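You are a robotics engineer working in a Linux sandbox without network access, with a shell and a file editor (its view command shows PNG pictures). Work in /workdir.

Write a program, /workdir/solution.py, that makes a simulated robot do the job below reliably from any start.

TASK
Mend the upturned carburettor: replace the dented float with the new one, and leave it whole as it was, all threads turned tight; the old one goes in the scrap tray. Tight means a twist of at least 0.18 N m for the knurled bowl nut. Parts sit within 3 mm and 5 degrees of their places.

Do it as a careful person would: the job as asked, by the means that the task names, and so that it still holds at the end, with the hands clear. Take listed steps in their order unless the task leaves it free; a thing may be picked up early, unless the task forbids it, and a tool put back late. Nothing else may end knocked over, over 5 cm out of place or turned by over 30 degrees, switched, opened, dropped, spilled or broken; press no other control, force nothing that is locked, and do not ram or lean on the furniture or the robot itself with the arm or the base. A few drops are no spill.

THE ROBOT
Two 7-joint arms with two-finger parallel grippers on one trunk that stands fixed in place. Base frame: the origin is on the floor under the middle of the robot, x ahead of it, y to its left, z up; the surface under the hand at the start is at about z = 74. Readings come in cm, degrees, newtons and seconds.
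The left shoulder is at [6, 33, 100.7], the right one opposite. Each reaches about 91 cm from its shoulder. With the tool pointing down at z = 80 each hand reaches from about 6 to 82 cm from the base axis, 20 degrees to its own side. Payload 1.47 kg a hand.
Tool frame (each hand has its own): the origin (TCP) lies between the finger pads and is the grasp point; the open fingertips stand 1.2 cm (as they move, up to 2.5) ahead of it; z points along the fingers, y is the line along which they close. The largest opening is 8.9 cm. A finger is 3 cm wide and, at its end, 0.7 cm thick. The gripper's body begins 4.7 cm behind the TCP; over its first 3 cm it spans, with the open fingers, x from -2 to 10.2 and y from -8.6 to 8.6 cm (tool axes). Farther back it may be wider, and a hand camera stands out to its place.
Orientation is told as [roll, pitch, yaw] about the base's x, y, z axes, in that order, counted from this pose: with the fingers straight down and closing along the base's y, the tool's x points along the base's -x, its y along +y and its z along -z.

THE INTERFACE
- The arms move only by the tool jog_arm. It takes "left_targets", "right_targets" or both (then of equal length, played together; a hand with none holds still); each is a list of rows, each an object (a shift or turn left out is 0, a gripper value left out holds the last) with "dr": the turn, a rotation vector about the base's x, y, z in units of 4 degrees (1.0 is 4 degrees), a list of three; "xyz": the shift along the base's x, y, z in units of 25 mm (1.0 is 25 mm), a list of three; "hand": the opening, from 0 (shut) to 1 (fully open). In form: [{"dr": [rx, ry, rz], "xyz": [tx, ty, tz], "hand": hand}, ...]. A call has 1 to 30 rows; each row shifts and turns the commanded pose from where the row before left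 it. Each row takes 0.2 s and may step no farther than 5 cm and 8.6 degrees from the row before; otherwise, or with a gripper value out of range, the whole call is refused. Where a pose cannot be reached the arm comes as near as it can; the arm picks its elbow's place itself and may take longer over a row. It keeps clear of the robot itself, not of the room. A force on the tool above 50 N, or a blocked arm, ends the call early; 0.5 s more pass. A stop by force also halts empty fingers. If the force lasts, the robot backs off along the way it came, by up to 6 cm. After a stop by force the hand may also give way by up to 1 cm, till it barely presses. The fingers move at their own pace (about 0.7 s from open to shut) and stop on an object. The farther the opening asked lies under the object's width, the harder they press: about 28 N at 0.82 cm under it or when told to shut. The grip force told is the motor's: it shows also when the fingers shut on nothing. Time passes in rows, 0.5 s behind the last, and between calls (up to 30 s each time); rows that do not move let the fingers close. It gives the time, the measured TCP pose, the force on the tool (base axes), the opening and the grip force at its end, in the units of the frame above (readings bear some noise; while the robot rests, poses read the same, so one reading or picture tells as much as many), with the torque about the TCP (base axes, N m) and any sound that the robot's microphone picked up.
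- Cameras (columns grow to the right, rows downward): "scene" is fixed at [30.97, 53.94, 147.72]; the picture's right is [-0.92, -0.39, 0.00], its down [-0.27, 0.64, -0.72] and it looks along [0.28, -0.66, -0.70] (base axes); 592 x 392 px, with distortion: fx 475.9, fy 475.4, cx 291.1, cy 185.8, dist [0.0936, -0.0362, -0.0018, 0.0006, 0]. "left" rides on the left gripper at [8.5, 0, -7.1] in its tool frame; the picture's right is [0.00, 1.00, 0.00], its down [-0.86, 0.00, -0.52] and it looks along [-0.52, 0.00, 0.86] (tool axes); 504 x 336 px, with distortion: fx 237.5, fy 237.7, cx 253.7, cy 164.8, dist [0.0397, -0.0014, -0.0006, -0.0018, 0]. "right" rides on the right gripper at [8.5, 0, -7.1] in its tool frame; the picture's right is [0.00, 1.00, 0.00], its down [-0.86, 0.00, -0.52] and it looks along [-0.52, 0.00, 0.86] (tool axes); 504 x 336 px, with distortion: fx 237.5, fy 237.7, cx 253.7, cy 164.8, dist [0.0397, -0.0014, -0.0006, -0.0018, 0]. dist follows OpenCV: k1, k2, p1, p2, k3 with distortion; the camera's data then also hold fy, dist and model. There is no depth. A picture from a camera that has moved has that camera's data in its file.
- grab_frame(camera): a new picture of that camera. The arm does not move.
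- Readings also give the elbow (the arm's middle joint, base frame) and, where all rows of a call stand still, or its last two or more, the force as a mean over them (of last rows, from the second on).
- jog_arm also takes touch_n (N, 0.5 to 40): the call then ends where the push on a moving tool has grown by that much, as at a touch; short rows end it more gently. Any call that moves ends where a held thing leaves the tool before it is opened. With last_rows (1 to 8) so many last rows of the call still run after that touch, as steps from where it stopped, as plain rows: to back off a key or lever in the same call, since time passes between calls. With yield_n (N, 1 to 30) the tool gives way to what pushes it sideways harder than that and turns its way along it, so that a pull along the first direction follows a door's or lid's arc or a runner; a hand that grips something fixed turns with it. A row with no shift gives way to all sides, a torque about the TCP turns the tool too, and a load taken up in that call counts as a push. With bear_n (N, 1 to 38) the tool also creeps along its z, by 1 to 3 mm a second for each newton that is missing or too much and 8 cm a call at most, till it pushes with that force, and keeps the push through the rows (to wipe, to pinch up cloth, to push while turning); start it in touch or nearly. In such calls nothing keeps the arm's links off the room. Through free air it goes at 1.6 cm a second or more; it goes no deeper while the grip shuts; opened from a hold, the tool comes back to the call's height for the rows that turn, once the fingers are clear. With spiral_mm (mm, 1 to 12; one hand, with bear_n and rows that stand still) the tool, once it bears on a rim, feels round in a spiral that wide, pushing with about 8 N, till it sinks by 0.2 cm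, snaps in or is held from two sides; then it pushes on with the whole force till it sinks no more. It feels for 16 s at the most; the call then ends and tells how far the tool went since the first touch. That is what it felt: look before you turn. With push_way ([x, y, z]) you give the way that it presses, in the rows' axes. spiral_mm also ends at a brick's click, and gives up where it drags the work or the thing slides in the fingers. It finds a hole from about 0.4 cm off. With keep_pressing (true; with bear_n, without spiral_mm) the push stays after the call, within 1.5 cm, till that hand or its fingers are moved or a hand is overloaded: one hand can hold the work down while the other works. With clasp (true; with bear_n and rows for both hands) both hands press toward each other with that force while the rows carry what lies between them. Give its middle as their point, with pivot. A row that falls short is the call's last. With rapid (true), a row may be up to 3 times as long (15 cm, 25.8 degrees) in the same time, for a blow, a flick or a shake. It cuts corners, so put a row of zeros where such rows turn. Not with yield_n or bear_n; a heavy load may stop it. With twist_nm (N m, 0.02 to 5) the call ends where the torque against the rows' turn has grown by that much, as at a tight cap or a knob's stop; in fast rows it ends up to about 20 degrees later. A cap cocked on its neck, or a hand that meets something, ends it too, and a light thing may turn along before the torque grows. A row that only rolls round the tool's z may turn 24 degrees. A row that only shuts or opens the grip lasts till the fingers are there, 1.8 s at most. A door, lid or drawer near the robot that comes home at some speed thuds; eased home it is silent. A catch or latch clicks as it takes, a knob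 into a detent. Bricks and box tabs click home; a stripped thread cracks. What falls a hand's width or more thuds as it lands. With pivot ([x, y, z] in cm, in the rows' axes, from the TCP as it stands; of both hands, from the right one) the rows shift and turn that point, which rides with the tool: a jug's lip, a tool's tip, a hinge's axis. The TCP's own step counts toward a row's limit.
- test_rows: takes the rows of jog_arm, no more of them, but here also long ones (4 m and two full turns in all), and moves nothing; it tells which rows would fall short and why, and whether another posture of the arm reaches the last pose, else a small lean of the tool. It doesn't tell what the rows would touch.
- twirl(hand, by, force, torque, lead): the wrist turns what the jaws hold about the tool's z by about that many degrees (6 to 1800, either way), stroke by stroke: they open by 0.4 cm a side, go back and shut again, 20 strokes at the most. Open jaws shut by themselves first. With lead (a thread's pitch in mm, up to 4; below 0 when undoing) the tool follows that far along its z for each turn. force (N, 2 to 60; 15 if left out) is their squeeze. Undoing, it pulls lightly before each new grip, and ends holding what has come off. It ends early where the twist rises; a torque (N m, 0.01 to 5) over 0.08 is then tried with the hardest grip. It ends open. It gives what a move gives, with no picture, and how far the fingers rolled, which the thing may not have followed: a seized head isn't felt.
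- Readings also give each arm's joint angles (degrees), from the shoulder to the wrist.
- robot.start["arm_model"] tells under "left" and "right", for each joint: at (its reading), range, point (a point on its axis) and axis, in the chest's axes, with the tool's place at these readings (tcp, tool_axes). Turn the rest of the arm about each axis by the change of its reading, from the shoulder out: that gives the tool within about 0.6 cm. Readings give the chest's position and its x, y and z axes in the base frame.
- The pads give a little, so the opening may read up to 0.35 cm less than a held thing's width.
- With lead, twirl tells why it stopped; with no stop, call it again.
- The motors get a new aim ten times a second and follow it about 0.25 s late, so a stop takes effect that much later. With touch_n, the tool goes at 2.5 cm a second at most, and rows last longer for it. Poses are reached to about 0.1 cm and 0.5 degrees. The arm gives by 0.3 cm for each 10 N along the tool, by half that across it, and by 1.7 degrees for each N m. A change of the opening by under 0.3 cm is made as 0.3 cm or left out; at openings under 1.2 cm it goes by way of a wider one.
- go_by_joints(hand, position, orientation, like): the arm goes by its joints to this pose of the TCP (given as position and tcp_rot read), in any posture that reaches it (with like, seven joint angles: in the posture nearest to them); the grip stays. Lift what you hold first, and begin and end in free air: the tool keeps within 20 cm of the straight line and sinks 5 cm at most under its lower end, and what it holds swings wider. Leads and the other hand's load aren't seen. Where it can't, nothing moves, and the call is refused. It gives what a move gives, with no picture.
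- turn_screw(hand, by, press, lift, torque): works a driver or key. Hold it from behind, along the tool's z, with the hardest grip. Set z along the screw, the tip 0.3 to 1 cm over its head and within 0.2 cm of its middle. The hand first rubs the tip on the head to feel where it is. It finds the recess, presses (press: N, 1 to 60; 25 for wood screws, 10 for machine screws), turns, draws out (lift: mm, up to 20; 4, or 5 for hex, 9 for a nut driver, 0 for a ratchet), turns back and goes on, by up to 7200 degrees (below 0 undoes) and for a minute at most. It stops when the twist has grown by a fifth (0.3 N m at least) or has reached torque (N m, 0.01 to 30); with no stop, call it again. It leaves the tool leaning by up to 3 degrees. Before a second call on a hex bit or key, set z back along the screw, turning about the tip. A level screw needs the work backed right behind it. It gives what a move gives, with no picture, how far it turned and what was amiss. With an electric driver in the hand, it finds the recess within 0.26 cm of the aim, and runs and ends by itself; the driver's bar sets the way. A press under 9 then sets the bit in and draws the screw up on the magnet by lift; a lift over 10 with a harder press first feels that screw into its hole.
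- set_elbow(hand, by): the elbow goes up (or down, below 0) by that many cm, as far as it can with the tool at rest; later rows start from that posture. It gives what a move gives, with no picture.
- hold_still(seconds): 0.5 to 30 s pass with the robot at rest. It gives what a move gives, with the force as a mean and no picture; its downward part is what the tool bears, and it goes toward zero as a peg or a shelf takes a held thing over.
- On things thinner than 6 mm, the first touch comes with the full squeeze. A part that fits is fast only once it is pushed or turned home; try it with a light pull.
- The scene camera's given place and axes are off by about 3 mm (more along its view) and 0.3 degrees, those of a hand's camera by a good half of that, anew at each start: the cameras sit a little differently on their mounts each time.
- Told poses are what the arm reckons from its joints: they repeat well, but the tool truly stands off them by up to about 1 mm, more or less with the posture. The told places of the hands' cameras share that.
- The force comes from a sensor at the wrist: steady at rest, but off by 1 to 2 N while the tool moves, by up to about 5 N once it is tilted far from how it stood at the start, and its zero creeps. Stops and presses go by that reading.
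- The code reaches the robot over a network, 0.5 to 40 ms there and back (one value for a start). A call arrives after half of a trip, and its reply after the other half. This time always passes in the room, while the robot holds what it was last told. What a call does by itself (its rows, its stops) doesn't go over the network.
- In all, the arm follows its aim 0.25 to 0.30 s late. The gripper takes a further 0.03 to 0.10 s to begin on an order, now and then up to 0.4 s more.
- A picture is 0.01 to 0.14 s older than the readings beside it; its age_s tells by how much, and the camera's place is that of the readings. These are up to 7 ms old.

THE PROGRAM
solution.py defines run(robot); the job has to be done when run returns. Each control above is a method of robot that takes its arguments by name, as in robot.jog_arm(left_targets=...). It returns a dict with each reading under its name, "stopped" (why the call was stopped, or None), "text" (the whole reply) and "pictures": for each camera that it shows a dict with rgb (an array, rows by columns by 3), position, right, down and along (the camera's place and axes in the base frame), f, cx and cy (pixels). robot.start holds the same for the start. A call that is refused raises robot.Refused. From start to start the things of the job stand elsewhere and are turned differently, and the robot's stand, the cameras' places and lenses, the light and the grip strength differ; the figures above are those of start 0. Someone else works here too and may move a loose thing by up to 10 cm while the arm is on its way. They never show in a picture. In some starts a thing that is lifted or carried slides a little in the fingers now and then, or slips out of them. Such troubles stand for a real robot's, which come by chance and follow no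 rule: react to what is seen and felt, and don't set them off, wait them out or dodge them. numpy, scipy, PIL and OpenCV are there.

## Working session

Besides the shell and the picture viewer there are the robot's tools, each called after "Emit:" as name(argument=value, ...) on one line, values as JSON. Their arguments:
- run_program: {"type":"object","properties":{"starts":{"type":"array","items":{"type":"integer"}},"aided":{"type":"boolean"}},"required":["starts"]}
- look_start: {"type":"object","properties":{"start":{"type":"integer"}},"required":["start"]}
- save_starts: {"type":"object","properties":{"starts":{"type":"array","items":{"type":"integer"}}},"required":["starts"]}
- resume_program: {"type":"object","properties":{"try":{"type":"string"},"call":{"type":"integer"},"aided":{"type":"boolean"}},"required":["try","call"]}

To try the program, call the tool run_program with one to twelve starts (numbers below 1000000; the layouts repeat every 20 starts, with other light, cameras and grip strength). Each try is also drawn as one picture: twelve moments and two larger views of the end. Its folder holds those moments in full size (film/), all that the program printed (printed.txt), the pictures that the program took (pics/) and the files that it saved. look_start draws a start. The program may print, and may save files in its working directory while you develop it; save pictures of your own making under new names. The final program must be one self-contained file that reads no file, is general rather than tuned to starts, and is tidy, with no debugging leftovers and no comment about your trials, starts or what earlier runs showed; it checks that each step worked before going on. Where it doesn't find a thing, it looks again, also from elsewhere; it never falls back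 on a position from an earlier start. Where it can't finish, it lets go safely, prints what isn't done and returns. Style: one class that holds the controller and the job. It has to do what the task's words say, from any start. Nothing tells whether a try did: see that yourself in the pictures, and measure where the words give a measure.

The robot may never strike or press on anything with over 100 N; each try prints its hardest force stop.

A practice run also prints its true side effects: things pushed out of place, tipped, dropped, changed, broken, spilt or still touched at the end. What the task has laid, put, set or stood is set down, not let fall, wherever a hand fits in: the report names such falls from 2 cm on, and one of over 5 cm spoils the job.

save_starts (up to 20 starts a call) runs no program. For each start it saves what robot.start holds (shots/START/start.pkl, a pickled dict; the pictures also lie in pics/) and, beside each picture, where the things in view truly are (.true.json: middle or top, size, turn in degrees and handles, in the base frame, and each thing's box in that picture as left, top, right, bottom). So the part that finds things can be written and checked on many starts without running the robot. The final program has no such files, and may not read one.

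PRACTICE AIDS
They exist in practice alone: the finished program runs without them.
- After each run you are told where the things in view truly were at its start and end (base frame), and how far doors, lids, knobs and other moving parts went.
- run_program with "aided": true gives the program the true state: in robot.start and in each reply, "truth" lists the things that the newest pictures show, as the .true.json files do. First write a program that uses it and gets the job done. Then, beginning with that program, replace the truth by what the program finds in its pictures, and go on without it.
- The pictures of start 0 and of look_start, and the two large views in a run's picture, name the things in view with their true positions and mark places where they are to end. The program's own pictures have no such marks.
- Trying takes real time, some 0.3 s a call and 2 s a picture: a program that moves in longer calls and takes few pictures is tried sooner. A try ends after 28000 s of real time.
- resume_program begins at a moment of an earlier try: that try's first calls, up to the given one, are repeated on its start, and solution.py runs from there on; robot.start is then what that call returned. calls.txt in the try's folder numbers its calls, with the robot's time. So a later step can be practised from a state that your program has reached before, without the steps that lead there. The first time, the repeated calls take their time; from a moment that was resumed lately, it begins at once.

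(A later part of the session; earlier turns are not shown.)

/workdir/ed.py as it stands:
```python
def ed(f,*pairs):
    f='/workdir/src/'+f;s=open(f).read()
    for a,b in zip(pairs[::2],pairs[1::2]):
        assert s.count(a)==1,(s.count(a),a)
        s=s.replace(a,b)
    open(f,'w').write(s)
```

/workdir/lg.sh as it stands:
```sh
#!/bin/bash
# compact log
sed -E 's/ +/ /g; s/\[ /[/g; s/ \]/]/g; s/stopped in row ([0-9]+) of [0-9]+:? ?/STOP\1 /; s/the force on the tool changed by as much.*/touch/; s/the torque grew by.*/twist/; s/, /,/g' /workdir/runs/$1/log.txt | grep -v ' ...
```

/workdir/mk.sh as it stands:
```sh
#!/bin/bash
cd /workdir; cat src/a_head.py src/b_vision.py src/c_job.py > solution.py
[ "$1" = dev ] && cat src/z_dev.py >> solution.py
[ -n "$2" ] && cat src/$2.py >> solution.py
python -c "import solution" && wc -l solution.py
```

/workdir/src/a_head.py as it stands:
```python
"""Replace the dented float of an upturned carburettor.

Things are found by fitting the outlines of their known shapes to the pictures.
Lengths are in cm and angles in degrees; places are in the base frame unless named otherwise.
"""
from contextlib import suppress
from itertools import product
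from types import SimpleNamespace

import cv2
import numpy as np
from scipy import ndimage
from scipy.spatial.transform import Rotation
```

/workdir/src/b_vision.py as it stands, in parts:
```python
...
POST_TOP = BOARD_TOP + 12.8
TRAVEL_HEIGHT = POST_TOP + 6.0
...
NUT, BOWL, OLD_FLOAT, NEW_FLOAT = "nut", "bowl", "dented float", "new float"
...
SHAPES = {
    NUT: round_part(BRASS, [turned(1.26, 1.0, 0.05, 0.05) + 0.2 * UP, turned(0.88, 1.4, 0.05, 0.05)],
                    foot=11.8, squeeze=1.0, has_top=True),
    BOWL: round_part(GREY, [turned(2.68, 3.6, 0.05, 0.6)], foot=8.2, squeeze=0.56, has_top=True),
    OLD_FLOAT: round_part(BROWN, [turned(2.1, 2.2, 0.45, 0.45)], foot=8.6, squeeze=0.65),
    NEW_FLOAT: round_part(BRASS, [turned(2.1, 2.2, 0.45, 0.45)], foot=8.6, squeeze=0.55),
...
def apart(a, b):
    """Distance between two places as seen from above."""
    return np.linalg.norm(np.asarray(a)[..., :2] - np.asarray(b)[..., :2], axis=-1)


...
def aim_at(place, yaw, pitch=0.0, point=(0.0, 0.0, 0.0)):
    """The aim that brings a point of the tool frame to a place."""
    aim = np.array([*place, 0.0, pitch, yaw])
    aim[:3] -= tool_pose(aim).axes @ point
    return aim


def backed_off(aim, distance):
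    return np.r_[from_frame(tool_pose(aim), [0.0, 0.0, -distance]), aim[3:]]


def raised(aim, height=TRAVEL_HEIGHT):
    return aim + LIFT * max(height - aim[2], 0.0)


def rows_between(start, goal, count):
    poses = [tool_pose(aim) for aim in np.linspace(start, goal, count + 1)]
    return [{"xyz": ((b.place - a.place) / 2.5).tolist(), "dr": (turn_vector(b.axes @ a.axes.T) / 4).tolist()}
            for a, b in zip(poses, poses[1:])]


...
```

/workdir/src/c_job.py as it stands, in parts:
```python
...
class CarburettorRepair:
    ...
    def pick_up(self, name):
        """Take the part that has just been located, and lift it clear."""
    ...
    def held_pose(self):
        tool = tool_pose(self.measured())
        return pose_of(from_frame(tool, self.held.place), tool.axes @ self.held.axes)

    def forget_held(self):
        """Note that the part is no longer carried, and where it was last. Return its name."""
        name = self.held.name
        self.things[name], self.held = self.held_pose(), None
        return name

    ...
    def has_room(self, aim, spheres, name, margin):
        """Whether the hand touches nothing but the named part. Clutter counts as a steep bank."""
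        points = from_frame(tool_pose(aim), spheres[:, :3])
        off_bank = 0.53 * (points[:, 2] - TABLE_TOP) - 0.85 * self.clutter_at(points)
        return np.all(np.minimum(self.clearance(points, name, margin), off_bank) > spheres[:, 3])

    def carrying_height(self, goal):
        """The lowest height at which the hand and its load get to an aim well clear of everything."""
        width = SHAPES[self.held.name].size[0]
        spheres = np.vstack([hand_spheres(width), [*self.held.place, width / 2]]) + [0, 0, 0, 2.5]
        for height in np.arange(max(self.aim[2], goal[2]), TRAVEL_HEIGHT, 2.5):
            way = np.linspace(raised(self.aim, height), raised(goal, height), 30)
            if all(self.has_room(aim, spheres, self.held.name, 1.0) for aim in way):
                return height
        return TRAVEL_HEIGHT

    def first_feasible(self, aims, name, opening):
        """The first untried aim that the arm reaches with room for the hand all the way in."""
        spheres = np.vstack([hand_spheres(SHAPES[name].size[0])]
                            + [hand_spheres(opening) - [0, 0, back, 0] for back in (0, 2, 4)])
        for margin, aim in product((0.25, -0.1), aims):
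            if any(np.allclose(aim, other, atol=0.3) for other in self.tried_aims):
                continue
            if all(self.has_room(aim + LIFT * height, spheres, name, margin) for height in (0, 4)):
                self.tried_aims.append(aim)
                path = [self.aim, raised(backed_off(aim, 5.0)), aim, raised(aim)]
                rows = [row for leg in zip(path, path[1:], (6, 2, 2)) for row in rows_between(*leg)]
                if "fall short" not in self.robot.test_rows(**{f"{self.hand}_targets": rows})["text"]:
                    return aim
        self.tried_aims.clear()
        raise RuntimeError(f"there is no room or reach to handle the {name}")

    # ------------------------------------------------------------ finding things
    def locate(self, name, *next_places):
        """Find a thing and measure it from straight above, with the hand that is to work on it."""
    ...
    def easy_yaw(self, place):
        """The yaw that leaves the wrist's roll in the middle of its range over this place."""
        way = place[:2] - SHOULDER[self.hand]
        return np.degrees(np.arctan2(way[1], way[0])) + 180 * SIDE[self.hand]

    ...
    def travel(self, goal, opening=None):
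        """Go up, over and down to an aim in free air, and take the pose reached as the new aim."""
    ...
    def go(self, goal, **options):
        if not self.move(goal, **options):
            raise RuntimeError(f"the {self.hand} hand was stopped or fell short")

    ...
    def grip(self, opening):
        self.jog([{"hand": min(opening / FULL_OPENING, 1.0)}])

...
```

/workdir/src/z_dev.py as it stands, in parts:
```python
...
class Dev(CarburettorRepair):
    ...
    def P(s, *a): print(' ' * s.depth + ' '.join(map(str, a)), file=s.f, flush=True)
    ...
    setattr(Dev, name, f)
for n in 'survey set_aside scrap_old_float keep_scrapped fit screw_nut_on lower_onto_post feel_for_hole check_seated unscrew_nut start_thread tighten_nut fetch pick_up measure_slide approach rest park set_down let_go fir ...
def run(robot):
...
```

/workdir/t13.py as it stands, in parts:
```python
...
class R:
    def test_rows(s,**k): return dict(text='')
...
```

```bash
cd /workdir; cat > src/xd.py <<'EOF'

Dev0 = Dev
class Dev(Dev0):
    """Leaves parts askew on the table, to exercise the low carry."""
    def set_aside(s, name):
        super().set_aside(name)
        if getattr(s, 'done_' + name, 0): return
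        setattr(s, 'done_' + name, 1)
        rng = np.random.default_rng(int(s.robot.start['left_position'][0] * 1e4) + len(name))
        if name == BOWL and rng.random() < 0.4: return
        s.locate(name); s.pick_up(name)
        p = s.held_pose().place
        aims = []
        for _ in range(60):
            spot = np.array([rng.uniform(40, 50), p[1] + rng.uniform(-25, 25), 78.5])
            if all(apart(spot, s.things[k].place) > 9 for k in s.things):
                aims.append(aim_at(spot, s.easy_yaw(spot) + rng.uniform(-110, 110), 63, s.held.place))
        g = s.first_feasible(aims, name, SHAPES[name].size[0] + 1.1)
        s.travel(g)
        n = s.forget_held(); s.P('DROP', n, g)
        s.grip(SHAPES[n].size[0] + 1); s.go(backed_off(s.aim, 4)); s.go(raised(s.aim))
EOF
./mk.sh dev xd
```

```text
1251 solution.py
```

Emit:
run_program(starts=[73,74,75,76,77,78,79,80,81,82], aided=true)

```text
start 73: the program ran to its end; ended at 598 s after 317 calls; force stops 0; side effects: none; picture: runs/024_start73/film.png
truly, at the start (base frame, cm): upturned carburettor middle [55.1, -4.6, 82.2], turned -72.0 degrees; new float middle [61.6, -15.6, 76.9], turned -141.0 degrees; float bowl middle [55.1, -4.6, 85.8], turned -72.0 degrees; knurled bowl nut middle [55.1, -4.6, 88.3], turned -72.0 degrees; scrap tray top [50.5, 15.4, 76.2], turned -79.0 degrees; scrap tray middle [50.5, 15.4, 77.1], turned -79.0 degrees; carburettor board middle [54.3, -1.0, 74.9], turned -79.0 degrees
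truly, at the end (base frame, cm): upturned carburettor middle [55.1, -4.6, 82.2], turned -72.0 degrees; new float middle [55.2, -4.6, 85.5], turned -142.0 degrees; float bowl middle [55.1, -4.6, 85.8], turned -63.0 degrees; knurled bowl nut middle [55.1, -4.6, 88.3], turned 84.0 degrees; dented float middle [50.5, 15.4, 77.3], turned -75.0 degrees; scrap tray top [50.5, 15.4, 76.2], turned -79.0 degrees; scrap tray middle [50.5, 15.4, 77.1], turned -79.0 degrees; yellow duster middle [60.9, -54.3, 76.2], its own corners [[66.8, -52.0, 74.5], [71.5, -58.4, 75.7], [55.9, -48.5, 78.3], [60.4, -45.3, 74.1]], 20% lying open
Trying to screw the nut on tight: the nut is no longer where it was seen
The carburettor is mended.

start 74: the program ran to its end; ended at 766 s after 392 calls; force stops 0; side effects: none; picture: runs/024_start74/film.png
truly, at the start (base frame, cm): upturned carburettor middle [66.9, 3.2, 82.2], turned -99.0 degrees; new float middle [66.8, -20.1, 76.1], turned 21.0 degrees; float bowl middle [66.9, 3.2, 85.8], turned -99.0 degrees; knurled bowl nut middle [66.9, 3.2, 88.3], turned -99.0 degrees; scrap tray top [64.6, 22.1, 76.2], turned -90.0 degrees; scrap tray middle [64.6, 22.1, 77.1], turned -90.0 degrees; carburettor board middle [65.1, 5.3, 74.9], turned -90.0 degrees
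truly, at the end (base frame, cm): upturned carburettor middle [66.9, 3.2, 82.2], turned -99.0 degrees; float bowl middle [66.9, 3.2, 85.8], turned 96.0 degrees; knurled bowl nut middle [66.9, 3.2, 88.3], turned -57.0 degrees; dented float middle [64.6, 22.0, 77.3], turned -104.0 degrees; scrap tray top [64.6, 22.1, 76.2], turned -90.0 degrees
The carburettor is mended.

start 75: the program ran to its end; ended at 701 s after 380 calls; force stops 0; side effects: none; picture: runs/024_start75/film.png
truly, at the start (base frame, cm): upturned carburettor middle [55.6, 14.8, 82.2], turned -101.0 degrees; new float middle [64.8, -13.0, 76.0], turned 144.0 degrees; float bowl middle [55.6, 14.8, 85.8], turned -101.0 degrees; knurled bowl nut middle [55.6, 14.8, 88.3], turned -101.0 degrees; scrap tray top [54.8, 29.0, 76.2], turned -89.0 degrees; scrap tray middle [54.8, 29.0, 77.1], turned -89.0 degrees; carburettor board middle [55.5, 12.3, 74.9], turned -89.0 degrees
truly, at the end (base frame, cm): upturned carburettor middle [55.6, 14.7, 82.2], turned -101.0 degrees; float bowl middle [55.6, 14.8, 85.8], turned -110.0 degrees; knurled bowl nut middle [55.6, 14.7, 88.3], turned -127.0 degrees; dented float middle [54.8, 29.0, 77.3], turned -105.0 degrees; scrap tray top [54.8, 29.0, 76.2], turned -89.0 degrees; scrap tray middle [54.8, 29.0, 77.1], turned -89.0 degrees
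The carburettor is mended.

start 76: the program ran to its end; ended at 613 s after 318 calls; force stops 0; side effects: none; picture: runs/024_start76/film.png
truly, at the start (base frame, cm): upturned carburettor middle [55.6, -7.5, 82.2], turned -80.0 degrees; new float middle [59.4, -25.2, 76.9], turned -87.0 degrees; float bowl middle [55.6, -7.5, 85.8], turned -80.0 degrees; knurled bowl nut middle [55.6, -7.5, 88.3], turned -80.0 degrees; scrap tray top [53.7, 9.8, 76.2], turned -87.0 degrees; scrap tray middle [53.7, 9.8, 77.1], turned -87.0 degrees; carburettor board middle [55.3, -6.9, 74.9], turned -87.0 degrees
truly, at the end (base frame, cm): upturned carburettor middle [55.7, -7.5, 82.2], turned -80.0 degrees; new float middle [55.8, -7.5, 85.5], turned -87.0 degrees; float bowl middle [55.7, -7.5, 85.8], turned -80.0 degrees; knurled bowl nut middle [55.7, -7.5, 88.3], turned 17.0 degrees; dented float middle [53.9, 9.8, 77.3], turned -84.0 degrees; scrap tray top [53.8, 9.9, 76.2], turned -87.0 degrees
Trying to take the nut off: the right hand was stopped or fell short
The carburettor is mended.

start 77: the program ran to its end; ended at 588 s after 316 calls; force stops 0; side effects: none; picture: runs/024_start77/film.png
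truly, at the start (base frame, cm): upturned carburettor middle [61.6, 1.7, 82.2], turned -94.0 degrees; new float middle [66.4, -19.7, 76.0], turned -38.0 degrees; float bowl middle [61.6, 1.7, 85.8], turned -94.0 degrees; knurled bowl nut middle [61.6, 1.7, 88.3], turned -94.0 degrees; scrap tray top [60.6, 22.5, 76.2], turned -90.0 degrees; scrap tray middle [60.6, 22.5, 77.1], turned -90.0 degrees
truly, at the end (base frame, cm): upturned carburettor middle [61.6, 1.7, 82.2], turned -95.0 degrees; float bowl middle [61.6, 1.6, 85.8], turned -85.0 degrees; knurled bowl nut middle [61.6, 1.7, 88.3], turned -26.0 degrees; dented float middle [60.6, 22.5, 77.3], turned -96.0 degrees; scrap tray top [60.6, 22.6, 76.2], turned -90.0 degrees; scrap tray middle [60.6, 22.6, 77.1], turned -90.0 degrees
The carburettor is mended.

start 78: the program ran to its end; ended at 891 s after 486 calls; force stops 0; side effects: none; picture: runs/024_start78/film.png
truly, at the start (base frame, cm): upturned carburettor middle [57.3, 2.3, 82.2], turned -93.0 degrees; new float middle [62.8, -23.1, 76.1], turned 114.0 degrees; float bowl middle [57.3, 2.3, 85.8], turned -93.0 degrees; knurled bowl nut middle [57.3, 2.3, 88.3], turned -93.0 degrees; scrap tray top [54.5, 18.7, 76.2], turned -88.0 degrees; scrap tray middle [54.5, 18.7, 77.1], turned -88.0 degrees; carburettor board middle [55.7, 2.0, 74.9], turned -88.0 degrees
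truly, at the end (base frame, cm): upturned carburettor middle [57.3, 2.3, 82.2], turned -93.0 degrees; float bowl middle [57.4, 2.3, 85.8], turned -134.0 degrees; knurled bowl nut middle [57.3, 2.3, 88.3], turned 30.0 degrees; dented float middle [54.6, 18.7, 77.3], turned -111.0 degrees; scrap tray top [54.5, 18.7, 76.2], turned -88.0 degrees; scrap tray middle [54.5, 18.7, 77.1], turned -88.0 degrees; yellow duster middle [60.9, -54.3, 76.2], its own corners [[66.8, -52.0, 74.5], [71.5, -58.4, 75.7], [55.9, -48.4, 78.3], [60.4, -45.3, 74.1]], 20% lying open
Trying to fit the bowl: the fingers met something on the way to the bowl
Trying to fit the bowl: the bowl slipped out of the fingers
The carburettor is mended.

start 79: the program ran to its end; ended at 685 s after 360 calls; force stops 0; side effects: none; picture: runs/024_start79/film.png
truly, at the start (base frame, cm): upturned carburettor middle [58.6, -9.4, 82.2], turned -106.0 degrees; new float middle [62.4, -33.9, 76.9], turned 14.0 degrees; float bowl middle [58.6, -9.4, 85.8], turned -106.0 degrees; knurled bowl nut middle [58.6, -9.4, 88.3], turned -106.0 degrees; scrap tray top [57.1, 6.8, 76.2], turned -94.0 degrees; scrap tray middle [57.1, 6.8, 77.1], turned -94.0 degrees; carburettor board middle [56.6, -10.0, 74.9], turned -94.0 degrees
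truly, at the end (base frame, cm): upturned carburettor middle [58.6, -9.4, 82.2], turned -106.0 degrees; float bowl middle [58.6, -9.4, 85.8], turned 89.0 degrees; knurled bowl nut middle [58.6, -9.4, 88.3], turned 28.0 degrees; dented float middle [57.3, 6.8, 77.3], turned -113.0 degrees; scrap tray top [57.1, 6.9, 76.2], turned -94.0 degrees
The carburettor is mended.

start 80: the program ran to its end; ended at 526 s after 281 calls; force stops 0; side effects: none; picture: runs/024_start80/film.png
truly, at the start (base frame, cm): upturned carburettor middle [57.0, -5.1, 82.2], turned -113.0 degrees; new float middle [63.0, -19.1, 76.9], turned -48.0 degrees; float bowl middle [57.0, -5.1, 85.8], turned -113.0 degrees; knurled bowl nut middle [57.0, -5.1, 88.3], turned -113.0 degrees; scrap tray top [53.8, 14.4, 76.2], turned -84.0 degrees; carburettor board middle [56.2, -2.3, 74.9], turned -84.0 degrees; scrap tray middle [53.8, 14.4, 77.1], turned -84.0 degrees
truly, at the end (base frame, cm): upturned carburettor middle [57.0, -5.2, 82.2], turned -113.0 degrees; new float middle [57.0, -5.1, 85.5], turned -48.0 degrees; float bowl middle [57.1, -5.2, 85.8], turned -123.0 degrees; knurled bowl nut middle [57.0, -5.2, 88.3], turned 3.0 degrees; dented float middle [53.9, 14.4, 77.3], turned -116.0 degrees; scrap tray top [53.8, 14.3, 76.2], turned -84.0 degrees; scrap tray middle [53.8, 14.3, 77.1], turned -84.0 degrees
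The carburettor is mended.

start 81: the program ran to its end; ended at 623 s after 328 calls; force stops 0; side effects: none; picture: runs/024_start81/film.png
truly, at the start (base frame, cm): upturned carburettor middle [60.9, -11.8, 82.2], turned -76.0 degrees; new float middle [64.5, 0.5, 76.9], turned -16.0 degrees; float bowl middle [60.9, -11.8, 85.8], turned -76.0 degrees; knurled bowl nut middle [60.9, -11.8, 88.3], turned -76.0 degrees; scrap tray top [59.4, 10.8, 76.2], turned -86.0 degrees; scrap tray middle [59.4, 10.8, 77.1], turned -86.0 degrees
truly, at the end (base frame, cm): upturned carburettor middle [61.0, -11.8, 82.2], turned -76.0 degrees; float bowl middle [60.9, -11.9, 85.8], turned -67.0 degrees; knurled bowl nut middle [61.0, -11.8, 88.3], turned 172.0 degrees; dented float middle [59.6, 10.8, 77.3], turned -69.0 degrees; scrap tray top [59.5, 10.8, 76.2], turned -86.0 degrees
The carburettor is mended.

start 82: the program ran to its end; ended at 624 s after 337 calls; force stops 0; side effects: none; picture: runs/024_start82/film.png
truly, at the start (base frame, cm): upturned carburettor middle [57.5, 2.3, 82.2], turned -97.0 degrees; new float middle [62.9, -14.0, 76.9], turned 42.0 degrees; float bowl middle [57.5, 2.3, 85.8], turned -97.0 degrees; knurled bowl nut middle [57.5, 2.3, 88.3], turned -97.0 degrees; scrap tray top [59.7, 16.8, 76.2], turned -94.0 degrees; scrap tray middle [59.7, 16.8, 77.1], turned -94.0 degrees; carburettor board middle [59.1, 0.0, 74.9], turned -94.0 degrees
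truly, at the end (base frame, cm): upturned carburettor middle [57.5, 2.3, 82.2], turned -97.0 degrees; float bowl middle [57.5, 2.4, 85.8], turned 46.0 degrees; knurled bowl nut middle [57.5, 2.3, 88.3], turned 98.0 degrees; dented float middle [59.8, 16.8, 77.3], turned -103.0 degrees; scrap tray top [59.7, 16.8, 76.2], turned -94.0 degrees
Trying to take the nut off: the nut is no longer where it was seen
The carburettor is mended.
```

```bash
cd /workdir; for s in 73 74 75 76 77 78 79 80 81 82; do echo $s $(./lg.sh 024_start$s | grep '< carrying_h' | awk '{printf "%s ", $3}') '|' $(./lg.sh 024_start$s | grep -E 'LOC (nut|bowl)' | sed -E 's/.*LOC ([a-z]+) .* tilt ([0-9]+) (err|stand).*/\1\2/' | grep -v '[a-z]0$' | tr '\n' ' '); done; ./lg.sh 024_start76 | grep -B14 -m1 '!!' | cut -c1-250;  ./lg.sh 024_start76 | grep -B14 -m1 'let_go' | cut -c1-250; ./lg.sh 024_start78 | grep -B14 '!! pick_up\|!! set_down' | cut -c1-250
```

```text
73 94.600 80.282 94.600 94.600 94.590 94.600 94.600 94.600 |
74 94.600 80.282 94.600 82.190 94.600 94.520 83.979 94.600 82.086 82.645 94.600 94.600 | bowl180 bowl90
75 94.600 85.282 94.600 94.600 94.580 84.001 94.600 94.600 84.508 85.810 94.600 | nut90 nut90
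76 94.600 85.282 94.600 94.600 94.600 94.600 94.600 94.480 94.600 94.600 88.458 94.600 | nut90 nut90
77 94.600 82.782 94.600 94.600 94.600 83.962 94.600 94.600 94.600 |
78 94.600 82.782 94.600 87.190 94.600 94.600 89.039 94.600 87.086 82.086 82.744 94.600 94.600 94.600 94.600 | bowl180 bowl180 bowl90 bowl180 bowl90
79 94.600 82.782 94.600 82.190 94.600 94.560 94.600 84.586 83.027 94.600 94.600 | bowl180 bowl90
80 94.600 82.782 94.600 94.600 94.550 94.600 94.600 94.600 |
81 94.600 80.282 94.600 94.600 94.600 94.580 94.600 94.600 94.600 |
82 94.600 94.600 87.190 94.600 94.530 94.600 85.444 94.600 94.600 | bowl90
< carrying_height 85.282
J 168.1/421 r 2 [39.04 -8.45 85.34 0.1 0.1 -38.1] F [0.3,0.6,-0.2] M -0.01 w 2.59 25.8 j [0,-1,36,139,1,42,-106] e 130 
J 174.6/434 r 25 [43.05 7.87 85.3 0.1 59.7 -217.3] F [-0.2,0.2,-0.3] M -0.1 w 2.59 25.8 j [72,83,-13,26,136,-91,-67] e 99 ['right hand out of reach,approached as far as the arm can: row 25 (row 25: the arm is stretched; short by 0.7 cm and 8.0 degree
> let_go 
 J 176.8/439 r 8 [43.03 7.89 85.31 0.1 59.8 -217.3] F [0.3,0.3,-0.4] M -0.15 w 2.59 26.3 j [72,84,-12,26,136,-92,-68] e 99 
 J 179.2/444 r 9 {'touch_n': 7} [43.07 7.9 88.71 0.3 59.8 -217.3] F [0.2,0.0,-0.6] M -0.11 w 2.59 25.7 j [71,77,-9,31,132,-92,-68] e 102 
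 > carrying_height [45. -8. 94.6 0. 0. -237.34] 
 < carrying_height 94.600
 J 180.3/446 r 2 [42.98 7.79 94.56 0.1 59.8 -217.2] F [0.1,0.3,-0.4] M -0.13 w 2.59 26.2 j [71,74,-12,27,134,-96,-75] e 104 
 J 182.9/452 r 10 [45.01 -8.02 94.59 -0.1 -0.3 -237.2] F [0.5,0.3,-0.3] M 0.0 w 2.59 25.4 j [27,30,9,80,176,-70,-87] e 123 
 HELD nut true-believed [-0.01 0.12 0.05] tilt 1
 > carrying_height [45. -8. 94.6 0. 0. -57.34] 
 < carrying_height 94.600
 J 185.1/458 r 11 [45. -8.04 94.57 0.3 0.3 -105.7] F [0.4,-0.1,-0.5] M -0.01 w 2.59 25.7 j [-10,66,94,88,114,-95,-175] e 113 ['right hand out of reach,approached as far as the arm can: row 7 (row 7: joint 6,7 at its end (1 is at the shoulder); short 
 !! look_round RuntimeError('the right hand was stopped or fell short')
 > approach nut 
 < first_feasible [39.06 -8.44 76.88 0. 0. -38.39]
 J 155.9/396 r 10 [39.03 -8.53 94.56 0.2 0.1 -38.4] F [-0.3,0.2,0.1] M -0.01 w 4.17 0.1 j [5,-11,30,131,7,59,-111] e 130 
 J 158.5/399 r 10 [39.04 -8.52 79.75 0.2 0.1 -38.6] F [0.5,0.3,0.3] M 0.0 w 4.17 0.0 j [5,8,30,141,-7,32,-100] e 129 
 < find_part <[39.03 -8.41 74.7] ax[0. 0. 1.] m0.80 s2.31>
 < approach [39.06 -8.44 76.88 0. 0. -38.39]
 J 163.5/411 r 8 {'touch_n': 5} [39.06 -8.46 76.84 0.1 0.1 -38.1] F [0.1,0.5,0.2] M -0.01 w 4.17 0.2 j [3,14,32,141,-15,28,-94] e 128 
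 J 164.7/413 r 1 [39.07 -8.46 76.84 0.1 0.1 -38.1] F [0.3,0.5,0.1] M -0.01 w 2.59 26.1 j [3,14,32,141,-15,28,-94] e 128 
 J 167.0/418 r 9 {'touch_n': 7} [39.08 -8.46 80.32 0.1 0.1 -38.1] F [0.3,0.3,0.0] M -0.02 w 2.59 26.1 j [1,7,35,141,-7,34,-100] e 129 
< first_feasible [43.19 8.78 79.46 0. 63. -226.97]
> carrying_height [43.19 8.78 79.46 0. 63. -226.97] 
< carrying_height 85.282
J 168.1/421 r 2 [39.04 -8.45 85.34 0.1 0.1 -38.1] F [0.3,0.6,-0.2] M -0.01 w 2.59 25.8 j [0,-1,36,139,1,42,-106] e 130 
J 174.6/434 r 25 [43.05 7.87 85.3 0.1 59.7 -217.3] F [-0.2,0.2,-0.3] M -0.1 w 2.59 25.8 j [72,83,-13,26,136,-91,-67] e 99 ['right hand out of reach,approached as far as the arm can: row 25 (row 25: the arm is stretched; short by 0.7 cm and 8.0 degree
> let_go 
 J 389.4/800 r 1 [40.77 -14.81 94.67 0. -0.2 -242.7] F [0.2,-0.1,0.2] M 0.01 w 8.88 0.1 j [-114,17,144,134,-11,60,99] e 130 
 J 392.0/804 r 10 [33.05 -40.05 105.97 -0.1 -0.1 -194.4] F [0.0,0.4,0.4] M 0.01 w 8.88 0.0 j [-127,60,141,133,-33,99,40] e 119 
 J 400.7/815 r 13 [39.04 -10.96 94.53 -0.1 0. -236.3] F [-0.1,-0.2,0.1] M 0.01 w 8.88 0.1 j [-14,-18,45,133,14,60,78] e 130 
 J 403.5/820 r 11 [39.06 -10.96 94.69 0. 0. -56.3] F [0.0,0.0,0.5] M 0.01 w 8.88 0.0 j [9,-14,23,134,6,59,-95] e 130 
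 < find_part <[39.04 -10.95 75.8] ax[0. -0. -1.] m0.58 s1.21>
 LOC bowl <[39.04 -10.95 75.8] ax[0. -0. -1.] m0.58 s1.21> tilt 180 err [0.04 0.05 -0.] true tilt 180 stand <[57.3 2.38 76.6] ax[0. 0. 1.] m0.73 s1.46>
 > pick_up bowl 
 > approach bowl 
 < first_feasible [39.34 -11.4 76.49 0. 63. -56.28]
 J 409.6/833 r 8 [41.77 -15.11 94.58 0.2 62.9 -55.9] F [0.5,0.2,0.3] M 0.08 w 6.97 0.0 j [-2,13,1,118,47,94,-142] e 128 
 J 412.9/838 r 10 [41.9 -15.21 78.79 0.2 62.8 -55.9] F [0.4,0.1,0.3] M 0.05 w 6.97 0.0 j [-2,33,3,118,48,80,-155] e 122 
 < find_part <[39.08 -10.98 75.8] ax[0. -0. -1.] m0.57 s1.75>
 < approach [39.34 -11.4 76.49 0. 63. -56.28]
 J 420.0/852 r 13 {'touch_n': 5} [39.4 -11.69 76.69 0. 63. -56.2] F [0.5,0.3,0.4] M 0.08 w 6.97 0.0 j [1,34,5,122,52,74,-157] e 122 stopped in row 13 (right hand): touch
 !! pick_up RuntimeError('the fingers met something on the way to the bowl')
--
 J 479.5/960 r 9 [38.88 5.58 94.65 0.1 0.1 -220.6] F [0.0,-0.2,0.6] M 0.01 w 8.83 0.1 j [119,50,-92,107,50,81,56] e 120 
 J 482.5/965 r 12 [38.92 5.58 94.54 0.1 0.2 -40.5] F [0.3,-0.1,0.5] M 0.01 w 8.83 0.0 j [110,18,-66,110,19,64,-104] e 128 
 < find_part <[38.83 5.46 76.68] ax[0.34 -0.94 -0.] m0.68 s1.60>
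 LOC bowl <[38.83 5.46 76.68] ax[0.34 -0.94 -0.] m0.68 s1.60> tilt 90 err [0.03 0.06 -0.02] true tilt 90 stand <[57.3 2.38 76.6] ax[0. 0. 1.] m0.72 s1.49>
 > pick_up bowl 
 > approach bowl 
 < first_feasible [39.02 4.93 77.24 0. 45. -70.21]
 J 486.3/973 r 7 [40.17 1.51 94.59 -0.4 44.6 -70.6] F [0.1,0.0,0.5] M 0.04 w 6.97 0.1 j [92,3,-64,127,57,60,-116] e 130 
 J 488.6/976 r 9 [40.23 1.51 80.9 -0.3 44.5 -70.4] F [0.4,0.3,0.6] M 0.06 w 6.97 0.1 j [80,30,-54,128,83,68,-139] e 125 
 < find_part <[38.8 5.54 76.7] ax[0.34 -0.94 -0.02] m0.70 s2.26>
 < approach [39.02 4.93 77.24 0. 45. -70.21]
 J 494.1/987 r 13 {'touch_n': 5} [39.07 4.88 77.28 -0.3 45. -70.4] F [0.5,0.2,0.4] M 0.06 w 6.97 0.1 j [79,35,-48,125,90,66,-141] e 123 
 J 495.5/989 r 1 [39.07 4.88 77.29 -0.3 45. -70.4] F [0.3,0.2,0.5] M 0.04 w 5.36 21.7 j [79,35,-48,125,90,66,-141] e 123 
 J 498.1/993 r 14 {'touch_n': 7} [39.05 4.92 81.82 -0.2 45. -70.4] F [0.6,-0.1,0.7] M 0.06 w 4.76 0.1 j [83,28,-52,127,84,65,-136] e 125 stopped in row 12 (right hand): the held thing left the tool; the commanded pose is now the measured one 
 !! pick_up RuntimeError('the bowl slipped out of the fingers')
```

```bash
cd /workdir; ./lg.sh 024_start76 | grep -A45 -m1 '!! look_round' | cut -c1-250; ./lg.sh 024_start78 | grep -B12 '^ *J 389.4' | cut -c1-250
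```

```text
 !! look_round RuntimeError('the right hand was stopped or fell short')
 > carrying_height [45. -8. 94.6 0. 0. -57.34] 
 < carrying_height 94.600
 J 185.8/460 r 5 [44.85 -8.02 94.54 0.3 0.4 -105.1] F [0.5,0.2,-0.3] M 0.0 w 2.59 26.5 j [-10,66,94,88,114,-94,-175] e 113 ['right hand out of reach,approached as far as the arm can: row 1 (row 1: joint 6,7 at its end (1 is at the shoulder); short by
 !! look_round RuntimeError('the right hand was stopped or fell short')
 J 192.2/472 r 29 {'touch_n': 2} [44.85 -8. 89.31 0.3 0.3 -105.1] F [0.3,0.3,-0.4] M 0.0 w 2.59 26.1 j [-12,67,90,93,112,-88,-174] e 112 
 J 198.6/483 r 29 {'touch_n': 2} [44.85 -8. 84.08 0.3 0.3 -105.1] F [-0.1,0.2,-0.2] M 0.0 w 2.59 26.5 j [-12,70,85,97,109,-83,-172] e 110 
 J 205.0/495 r 29 {'touch_n': 2} [44.83 -8.01 78.79 0.3 0.3 -105.1] F [-0.1,0.3,-0.2] M 0.0 w 2.59 26.0 j [-12,73,80,99,105,-78,-170] e 108 
 J 206.3/498 r 29 {'touch_n': 2} [44.81 -7.98 78.62 0.3 0.3 -105.1] F [-0.3,1.0,0.4] M 0.0 w 2.59 26.2 j [-12,73,80,99,105,-78,-170] e 108 stopped in row 4 (right hand): touch
 J 207.2/500 r 1 [44.81 -7.98 78.62 0.3 0.3 -105.1] F [-0.3,0.5,0.0] M -0.01 w 3.6 0.1 j [-12,73,80,99,105,-78,-170] e 108 
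 J 208.2/502 r 1 [44.81 -7.99 78.62 0.3 0.3 -105.1] F [-0.1,0.5,0.2] M -0.01 w 4.58 0.0 j [-12,73,80,99,105,-78,-170] e 108 
 J 211.0/506 r 11 [44.87 -7.98 94.53 0.3 0.4 -105.1] F [-0.2,0.3,0.0] M -0.01 w 4.58 0.1 j [-10,66,95,88,114,-95,-175] e 113 
> set_aside nut 
 > locate nut 
 > rest 
 J 211.8/508 r 1 [44.87 -7.97 94.58 0.3 0.3 -105.1] F [-0.1,0.4,-0.1] M -0.01 w 4.58 0.1 j [-10,66,95,88,114,-95,-175] e 113 
 J 214.8/513 r 12 [32.94 -39.99 105.98 -0.1 -0.1 -194.1] F [0.0,0.3,-0.1] M -0.01 w 4.58 0.1 j [-95,45,123,116,144,-91,-130] e 123 
 J 226.8/526 r 15 [44.78 -7.84 94.54 -0.1 -0.4 -236.9] F [0.3,0.5,0.2] M 0.0 w 8.89 0.1 j [-12,0,45,121,1,59,89] e 130 
 J 229.7/532 r 11 [44.9 -7.95 94.64 0.2 0.1 -57.3] F [0.1,0.7,-0.2] M -0.01 w 8.89 0.1 j [-8,0,41,121,0,59,-90] e 130 
 < find_part <[43.85 -7.82 75.26] ax[-1. 0.03 0.02] m0.80 s1.64>
 LOC nut <[43.85 -7.82 75.26] ax[-1. 0.03 0.02] m0.80 s1.64> tilt 89 err [0.05 -0.02 -0.04] true tilt 90 stand <[55.66 -7.61 76.6] ax[0. 0. 1.] m0.70 s1.43>
> set_aside bowl 
 > locate bowl 
 J 233.6/541 r 6 [55.86 -7.69 94.53 -0.2 0.3 -63.1] F [0.1,0.7,0.1] M 0.0 w 8.89 0.1 j [-7,23,40,97,-15,66,-80] e 126 
 J 236.4/546 r 11 [55.72 -7.49 94.7 0.2 -0.2 -243.1] F [-0.1,0.3,0.1] M -0.01 w 8.89 0.0 j [15,18,14,97,-4,65,93] e 127 
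 < find_part <[55.66 -7.58 85.8] ax[0. 0. 1.] m0.68 s1.37>
 LOC bowl <[55.66 -7.58 85.8] ax[0. 0. 1.] m0.68 s1.37> tilt 0 err [0.06 -0.08 0.] true tilt 0 stand <[55.66 -7.59 76.6] ax[0. 0. 1.] m0.71 s1.44>
 > pick_up bowl 
 > approach bowl 
 J 240.9/555 r 5 [55.66 -7.64 94.56 0.1 0.1 -152.7] F [0.2,0.4,0.0] M -0.01 w 7.0 0.1 j [4,19,27,98,-10,65,6] e 127 
 J 242.7/558 r 6 [55.67 -7.71 91.74 0.1 0.1 -153.] F [0.3,0.4,-0.2] M 0.0 w 7.0 0.0 j [4,21,26,100,-10,61,7] e 126 
 < find_part <[55.65 -7.6 85.8] ax[0. 0. 1.] m0.70 s2.09>
 < approach [55.66 -7.59 86.59 0. 0. -152.9]
 J 247.7/567 r 13 {'touch_n': 5} [55.65 -7.55 86.44 0.1 0.1 -153.] F [-0.2,0.6,0.1] M 0.0 w 7.0 0.1 j [5,25,25,104,-13,54,9] e 125 
 J 249.5/570 r 1 [55.66 -7.57 86.46 0.1 0.1 -152.5] F [-0.2,0.5,0.0] M 0.0 w 5.35 16.8 j [5,25,25,104,-13,54,8] e 125 
 J 252.8/578 r 14 {'touch_n': 7} [55.64 -7.56 92.06 0.1 0.1 -152.5] F [-0.1,0.8,-0.3] M -0.01 w 5.35 16.6 j [5,21,26,100,-10,61,6] e 126 
 > park 
 > set_down [15] 
 < first_feasible [38.5 -16.5 76.74 0. 0.1 -153.08]
 > carrying_height [38.5 -16.5 80.74 0. 0.1 -153.08] 
 < carrying_height 94.600
 J 253.7/580 r 1 [55.64 -7.56 94.45 0. 0. -152.5] F [0.2,0.8,-0.1] M 0.0 w 5.35 16.3 j [5,20,26,98,-9,65,6] e 127 
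 J 255.8/584 r 7 [38.48 -16.39 94.49 0. -0.2 -152.9] F [0.0,0.5,-0.2] M -0.01 w 5.35 15.6 j [0,-21,25,139,10,60,-8] e 130 
 J 258.2/589 r 9 [38.48 -16.43 80.65 -0.4 0.1 -152.8] F [-0.2,0.2,-0.1] M 0.0 w 5.35 16.9 j [-2,-3,29,150,3,32,-3] e 130 
 J 260.0/592 r 6 {'touch_n': 4} [38.48 -16.5 77.93 0.1 0. -153.3] F [0.0,0.1,-0.1] M 0.0 w 5.35 16.1 j [-2,3,28,151,-3,27,3] e 130 
 J 262.6/598 r 29 {'touch_n': 2} [38.47 -16.5 76.48 0.1 0. -153.3] F [-0.2,0.3,0.4] M 0.0 w 5.35 16.6 j [-1,6,27,151,-7,24,6] e 129 stopped in row 10 (right hand): touch
> fit bowl 
 > fetch bowl carburettor 
 > locate carburettor [40.89 -14.88 78.44] 
 J 376.8/776 r 2 [57.31 2.42 94.58 -0.1 0. -216.7] F [0.0,0.2,-0.1] M 0.01 w 1.89 0.2 j [12,35,32,77,-18,73,82] e 122 
 J 377.9/777 r 3 [57.3 2.39 94.58 0. 0. -235.4] F [0.2,-0.2,0.1] M 0.01 w 8.88 0.2 j [15,34,28,77,-16,73,99] e 122 
 J 380.9/783 r 12 [57.33 2.35 94.63 0.2 0.2 -55.7] F [0.0,0.1,0.1] M 0.0 w 8.88 0.1 j [-3,46,59,76,-38,80,-70] e 119 
 LOC carburettor <[57.3 2.38 76.6] ax[0. 0. 1.] m0.73 s1.46> tilt 0 err [-0. 0.08 -5.6] true tilt 0 stand <[57.3 2.38 76.6] ax[0. 0. 1.] m0.73 s1.46>
 > locate bowl [57.3 2.38 76.6] 
 J 383.8/788 r 10 [40.96 -14.84 94.6 -0.2 0. -62.3] F [0.2,-0.2,0.1] M 0.01 w 8.88 0.1 j [-82,31,118,133,-30,66,-66] e 127 
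 J 386.8/793 r 12 [40.82 -14.83 94.55 0. -0.2 -242.8] F [0.2,-0.2,0.2] M 0.01 w 8.88 0.1 j [-114,16,144,134,-11,60,99] e 130 
 < find_part <[39.06 -10.98 75.8] ax[0. -0. -1.] m0.56 s1.38>
 > rest 
 J 389.4/800 r 1 [40.77 -14.81 94.67 0. -0.2 -242.7] F [0.2,-0.1,0.2] M 0.01 w 8.88 0.1 j [-114,17,144,134,-11,60,99] e 130 
```

```bash
cd /workdir; python - <<'EOF'
from ed import ed
ed('c_job.py','''            if all(self.has_room(aim, spheres, self.held.name, 1.0) for aim in way):
                return height
        return TRAVEL_HEIGHT
''','''            if (all(self.has_room(aim, spheres, self.held.name, 1.0) for aim in way)
                    and self.can_follow(way[0], way[-1], goal)):
                return height
        return TRAVEL_HEIGHT
''',
'''                path = [self.aim, raised(backed_off(aim, 5.0)), aim, raised(aim)]
                rows = [row for leg in zip(path, path[1:], (6, 2, 2)) for row in rows_between(*leg)]
                if "fall short" not in self.robot.test_rows(**{f"{self.hand}_targets": rows})["text"]:
                    return aim
        self.tried_aims.clear()
        raise RuntimeError(f"there is no room or reach to handle the {name}")
''','''                if self.can_follow(raised(self.aim), raised(backed_off(aim, 5.0)), aim, raised(aim)):
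                    return aim
        self.tried_aims.clear()
        raise RuntimeError(f"there is no room or reach to handle the {name}")

    def can_follow(self, *aims):
        """Whether the arm can go on straight through these aims."""
        rows = [row for leg in zip((self.aim, *aims), aims) for row in rows_between(*leg, 6)]
        return "fall short" not in self.robot.test_rows(**{f"{self.hand}_targets": rows})["text"]
''',
'np.arange(max(self.aim[2], goal[2]), TRAVEL_HEIGHT, 2.5)','np.arange(max(self.aim[2], goal[2]), POST_TOP, 2.5)')
ed('z_dev.py',"first_feasible carrying_height locate","first_feasible carrying_height can_follow locate")
EOF
grep -h "test_rows" runs/024_start76/calls.txt | head -5 | cut -c1-600; ./mk.sh dev xd
```

```text
63 133.1 s test_rows
76 153.4 s test_rows
83 167.1 s test_rows
118 252.9 s test_rows
144 295.0 s test_rows
1255 solution.py
```

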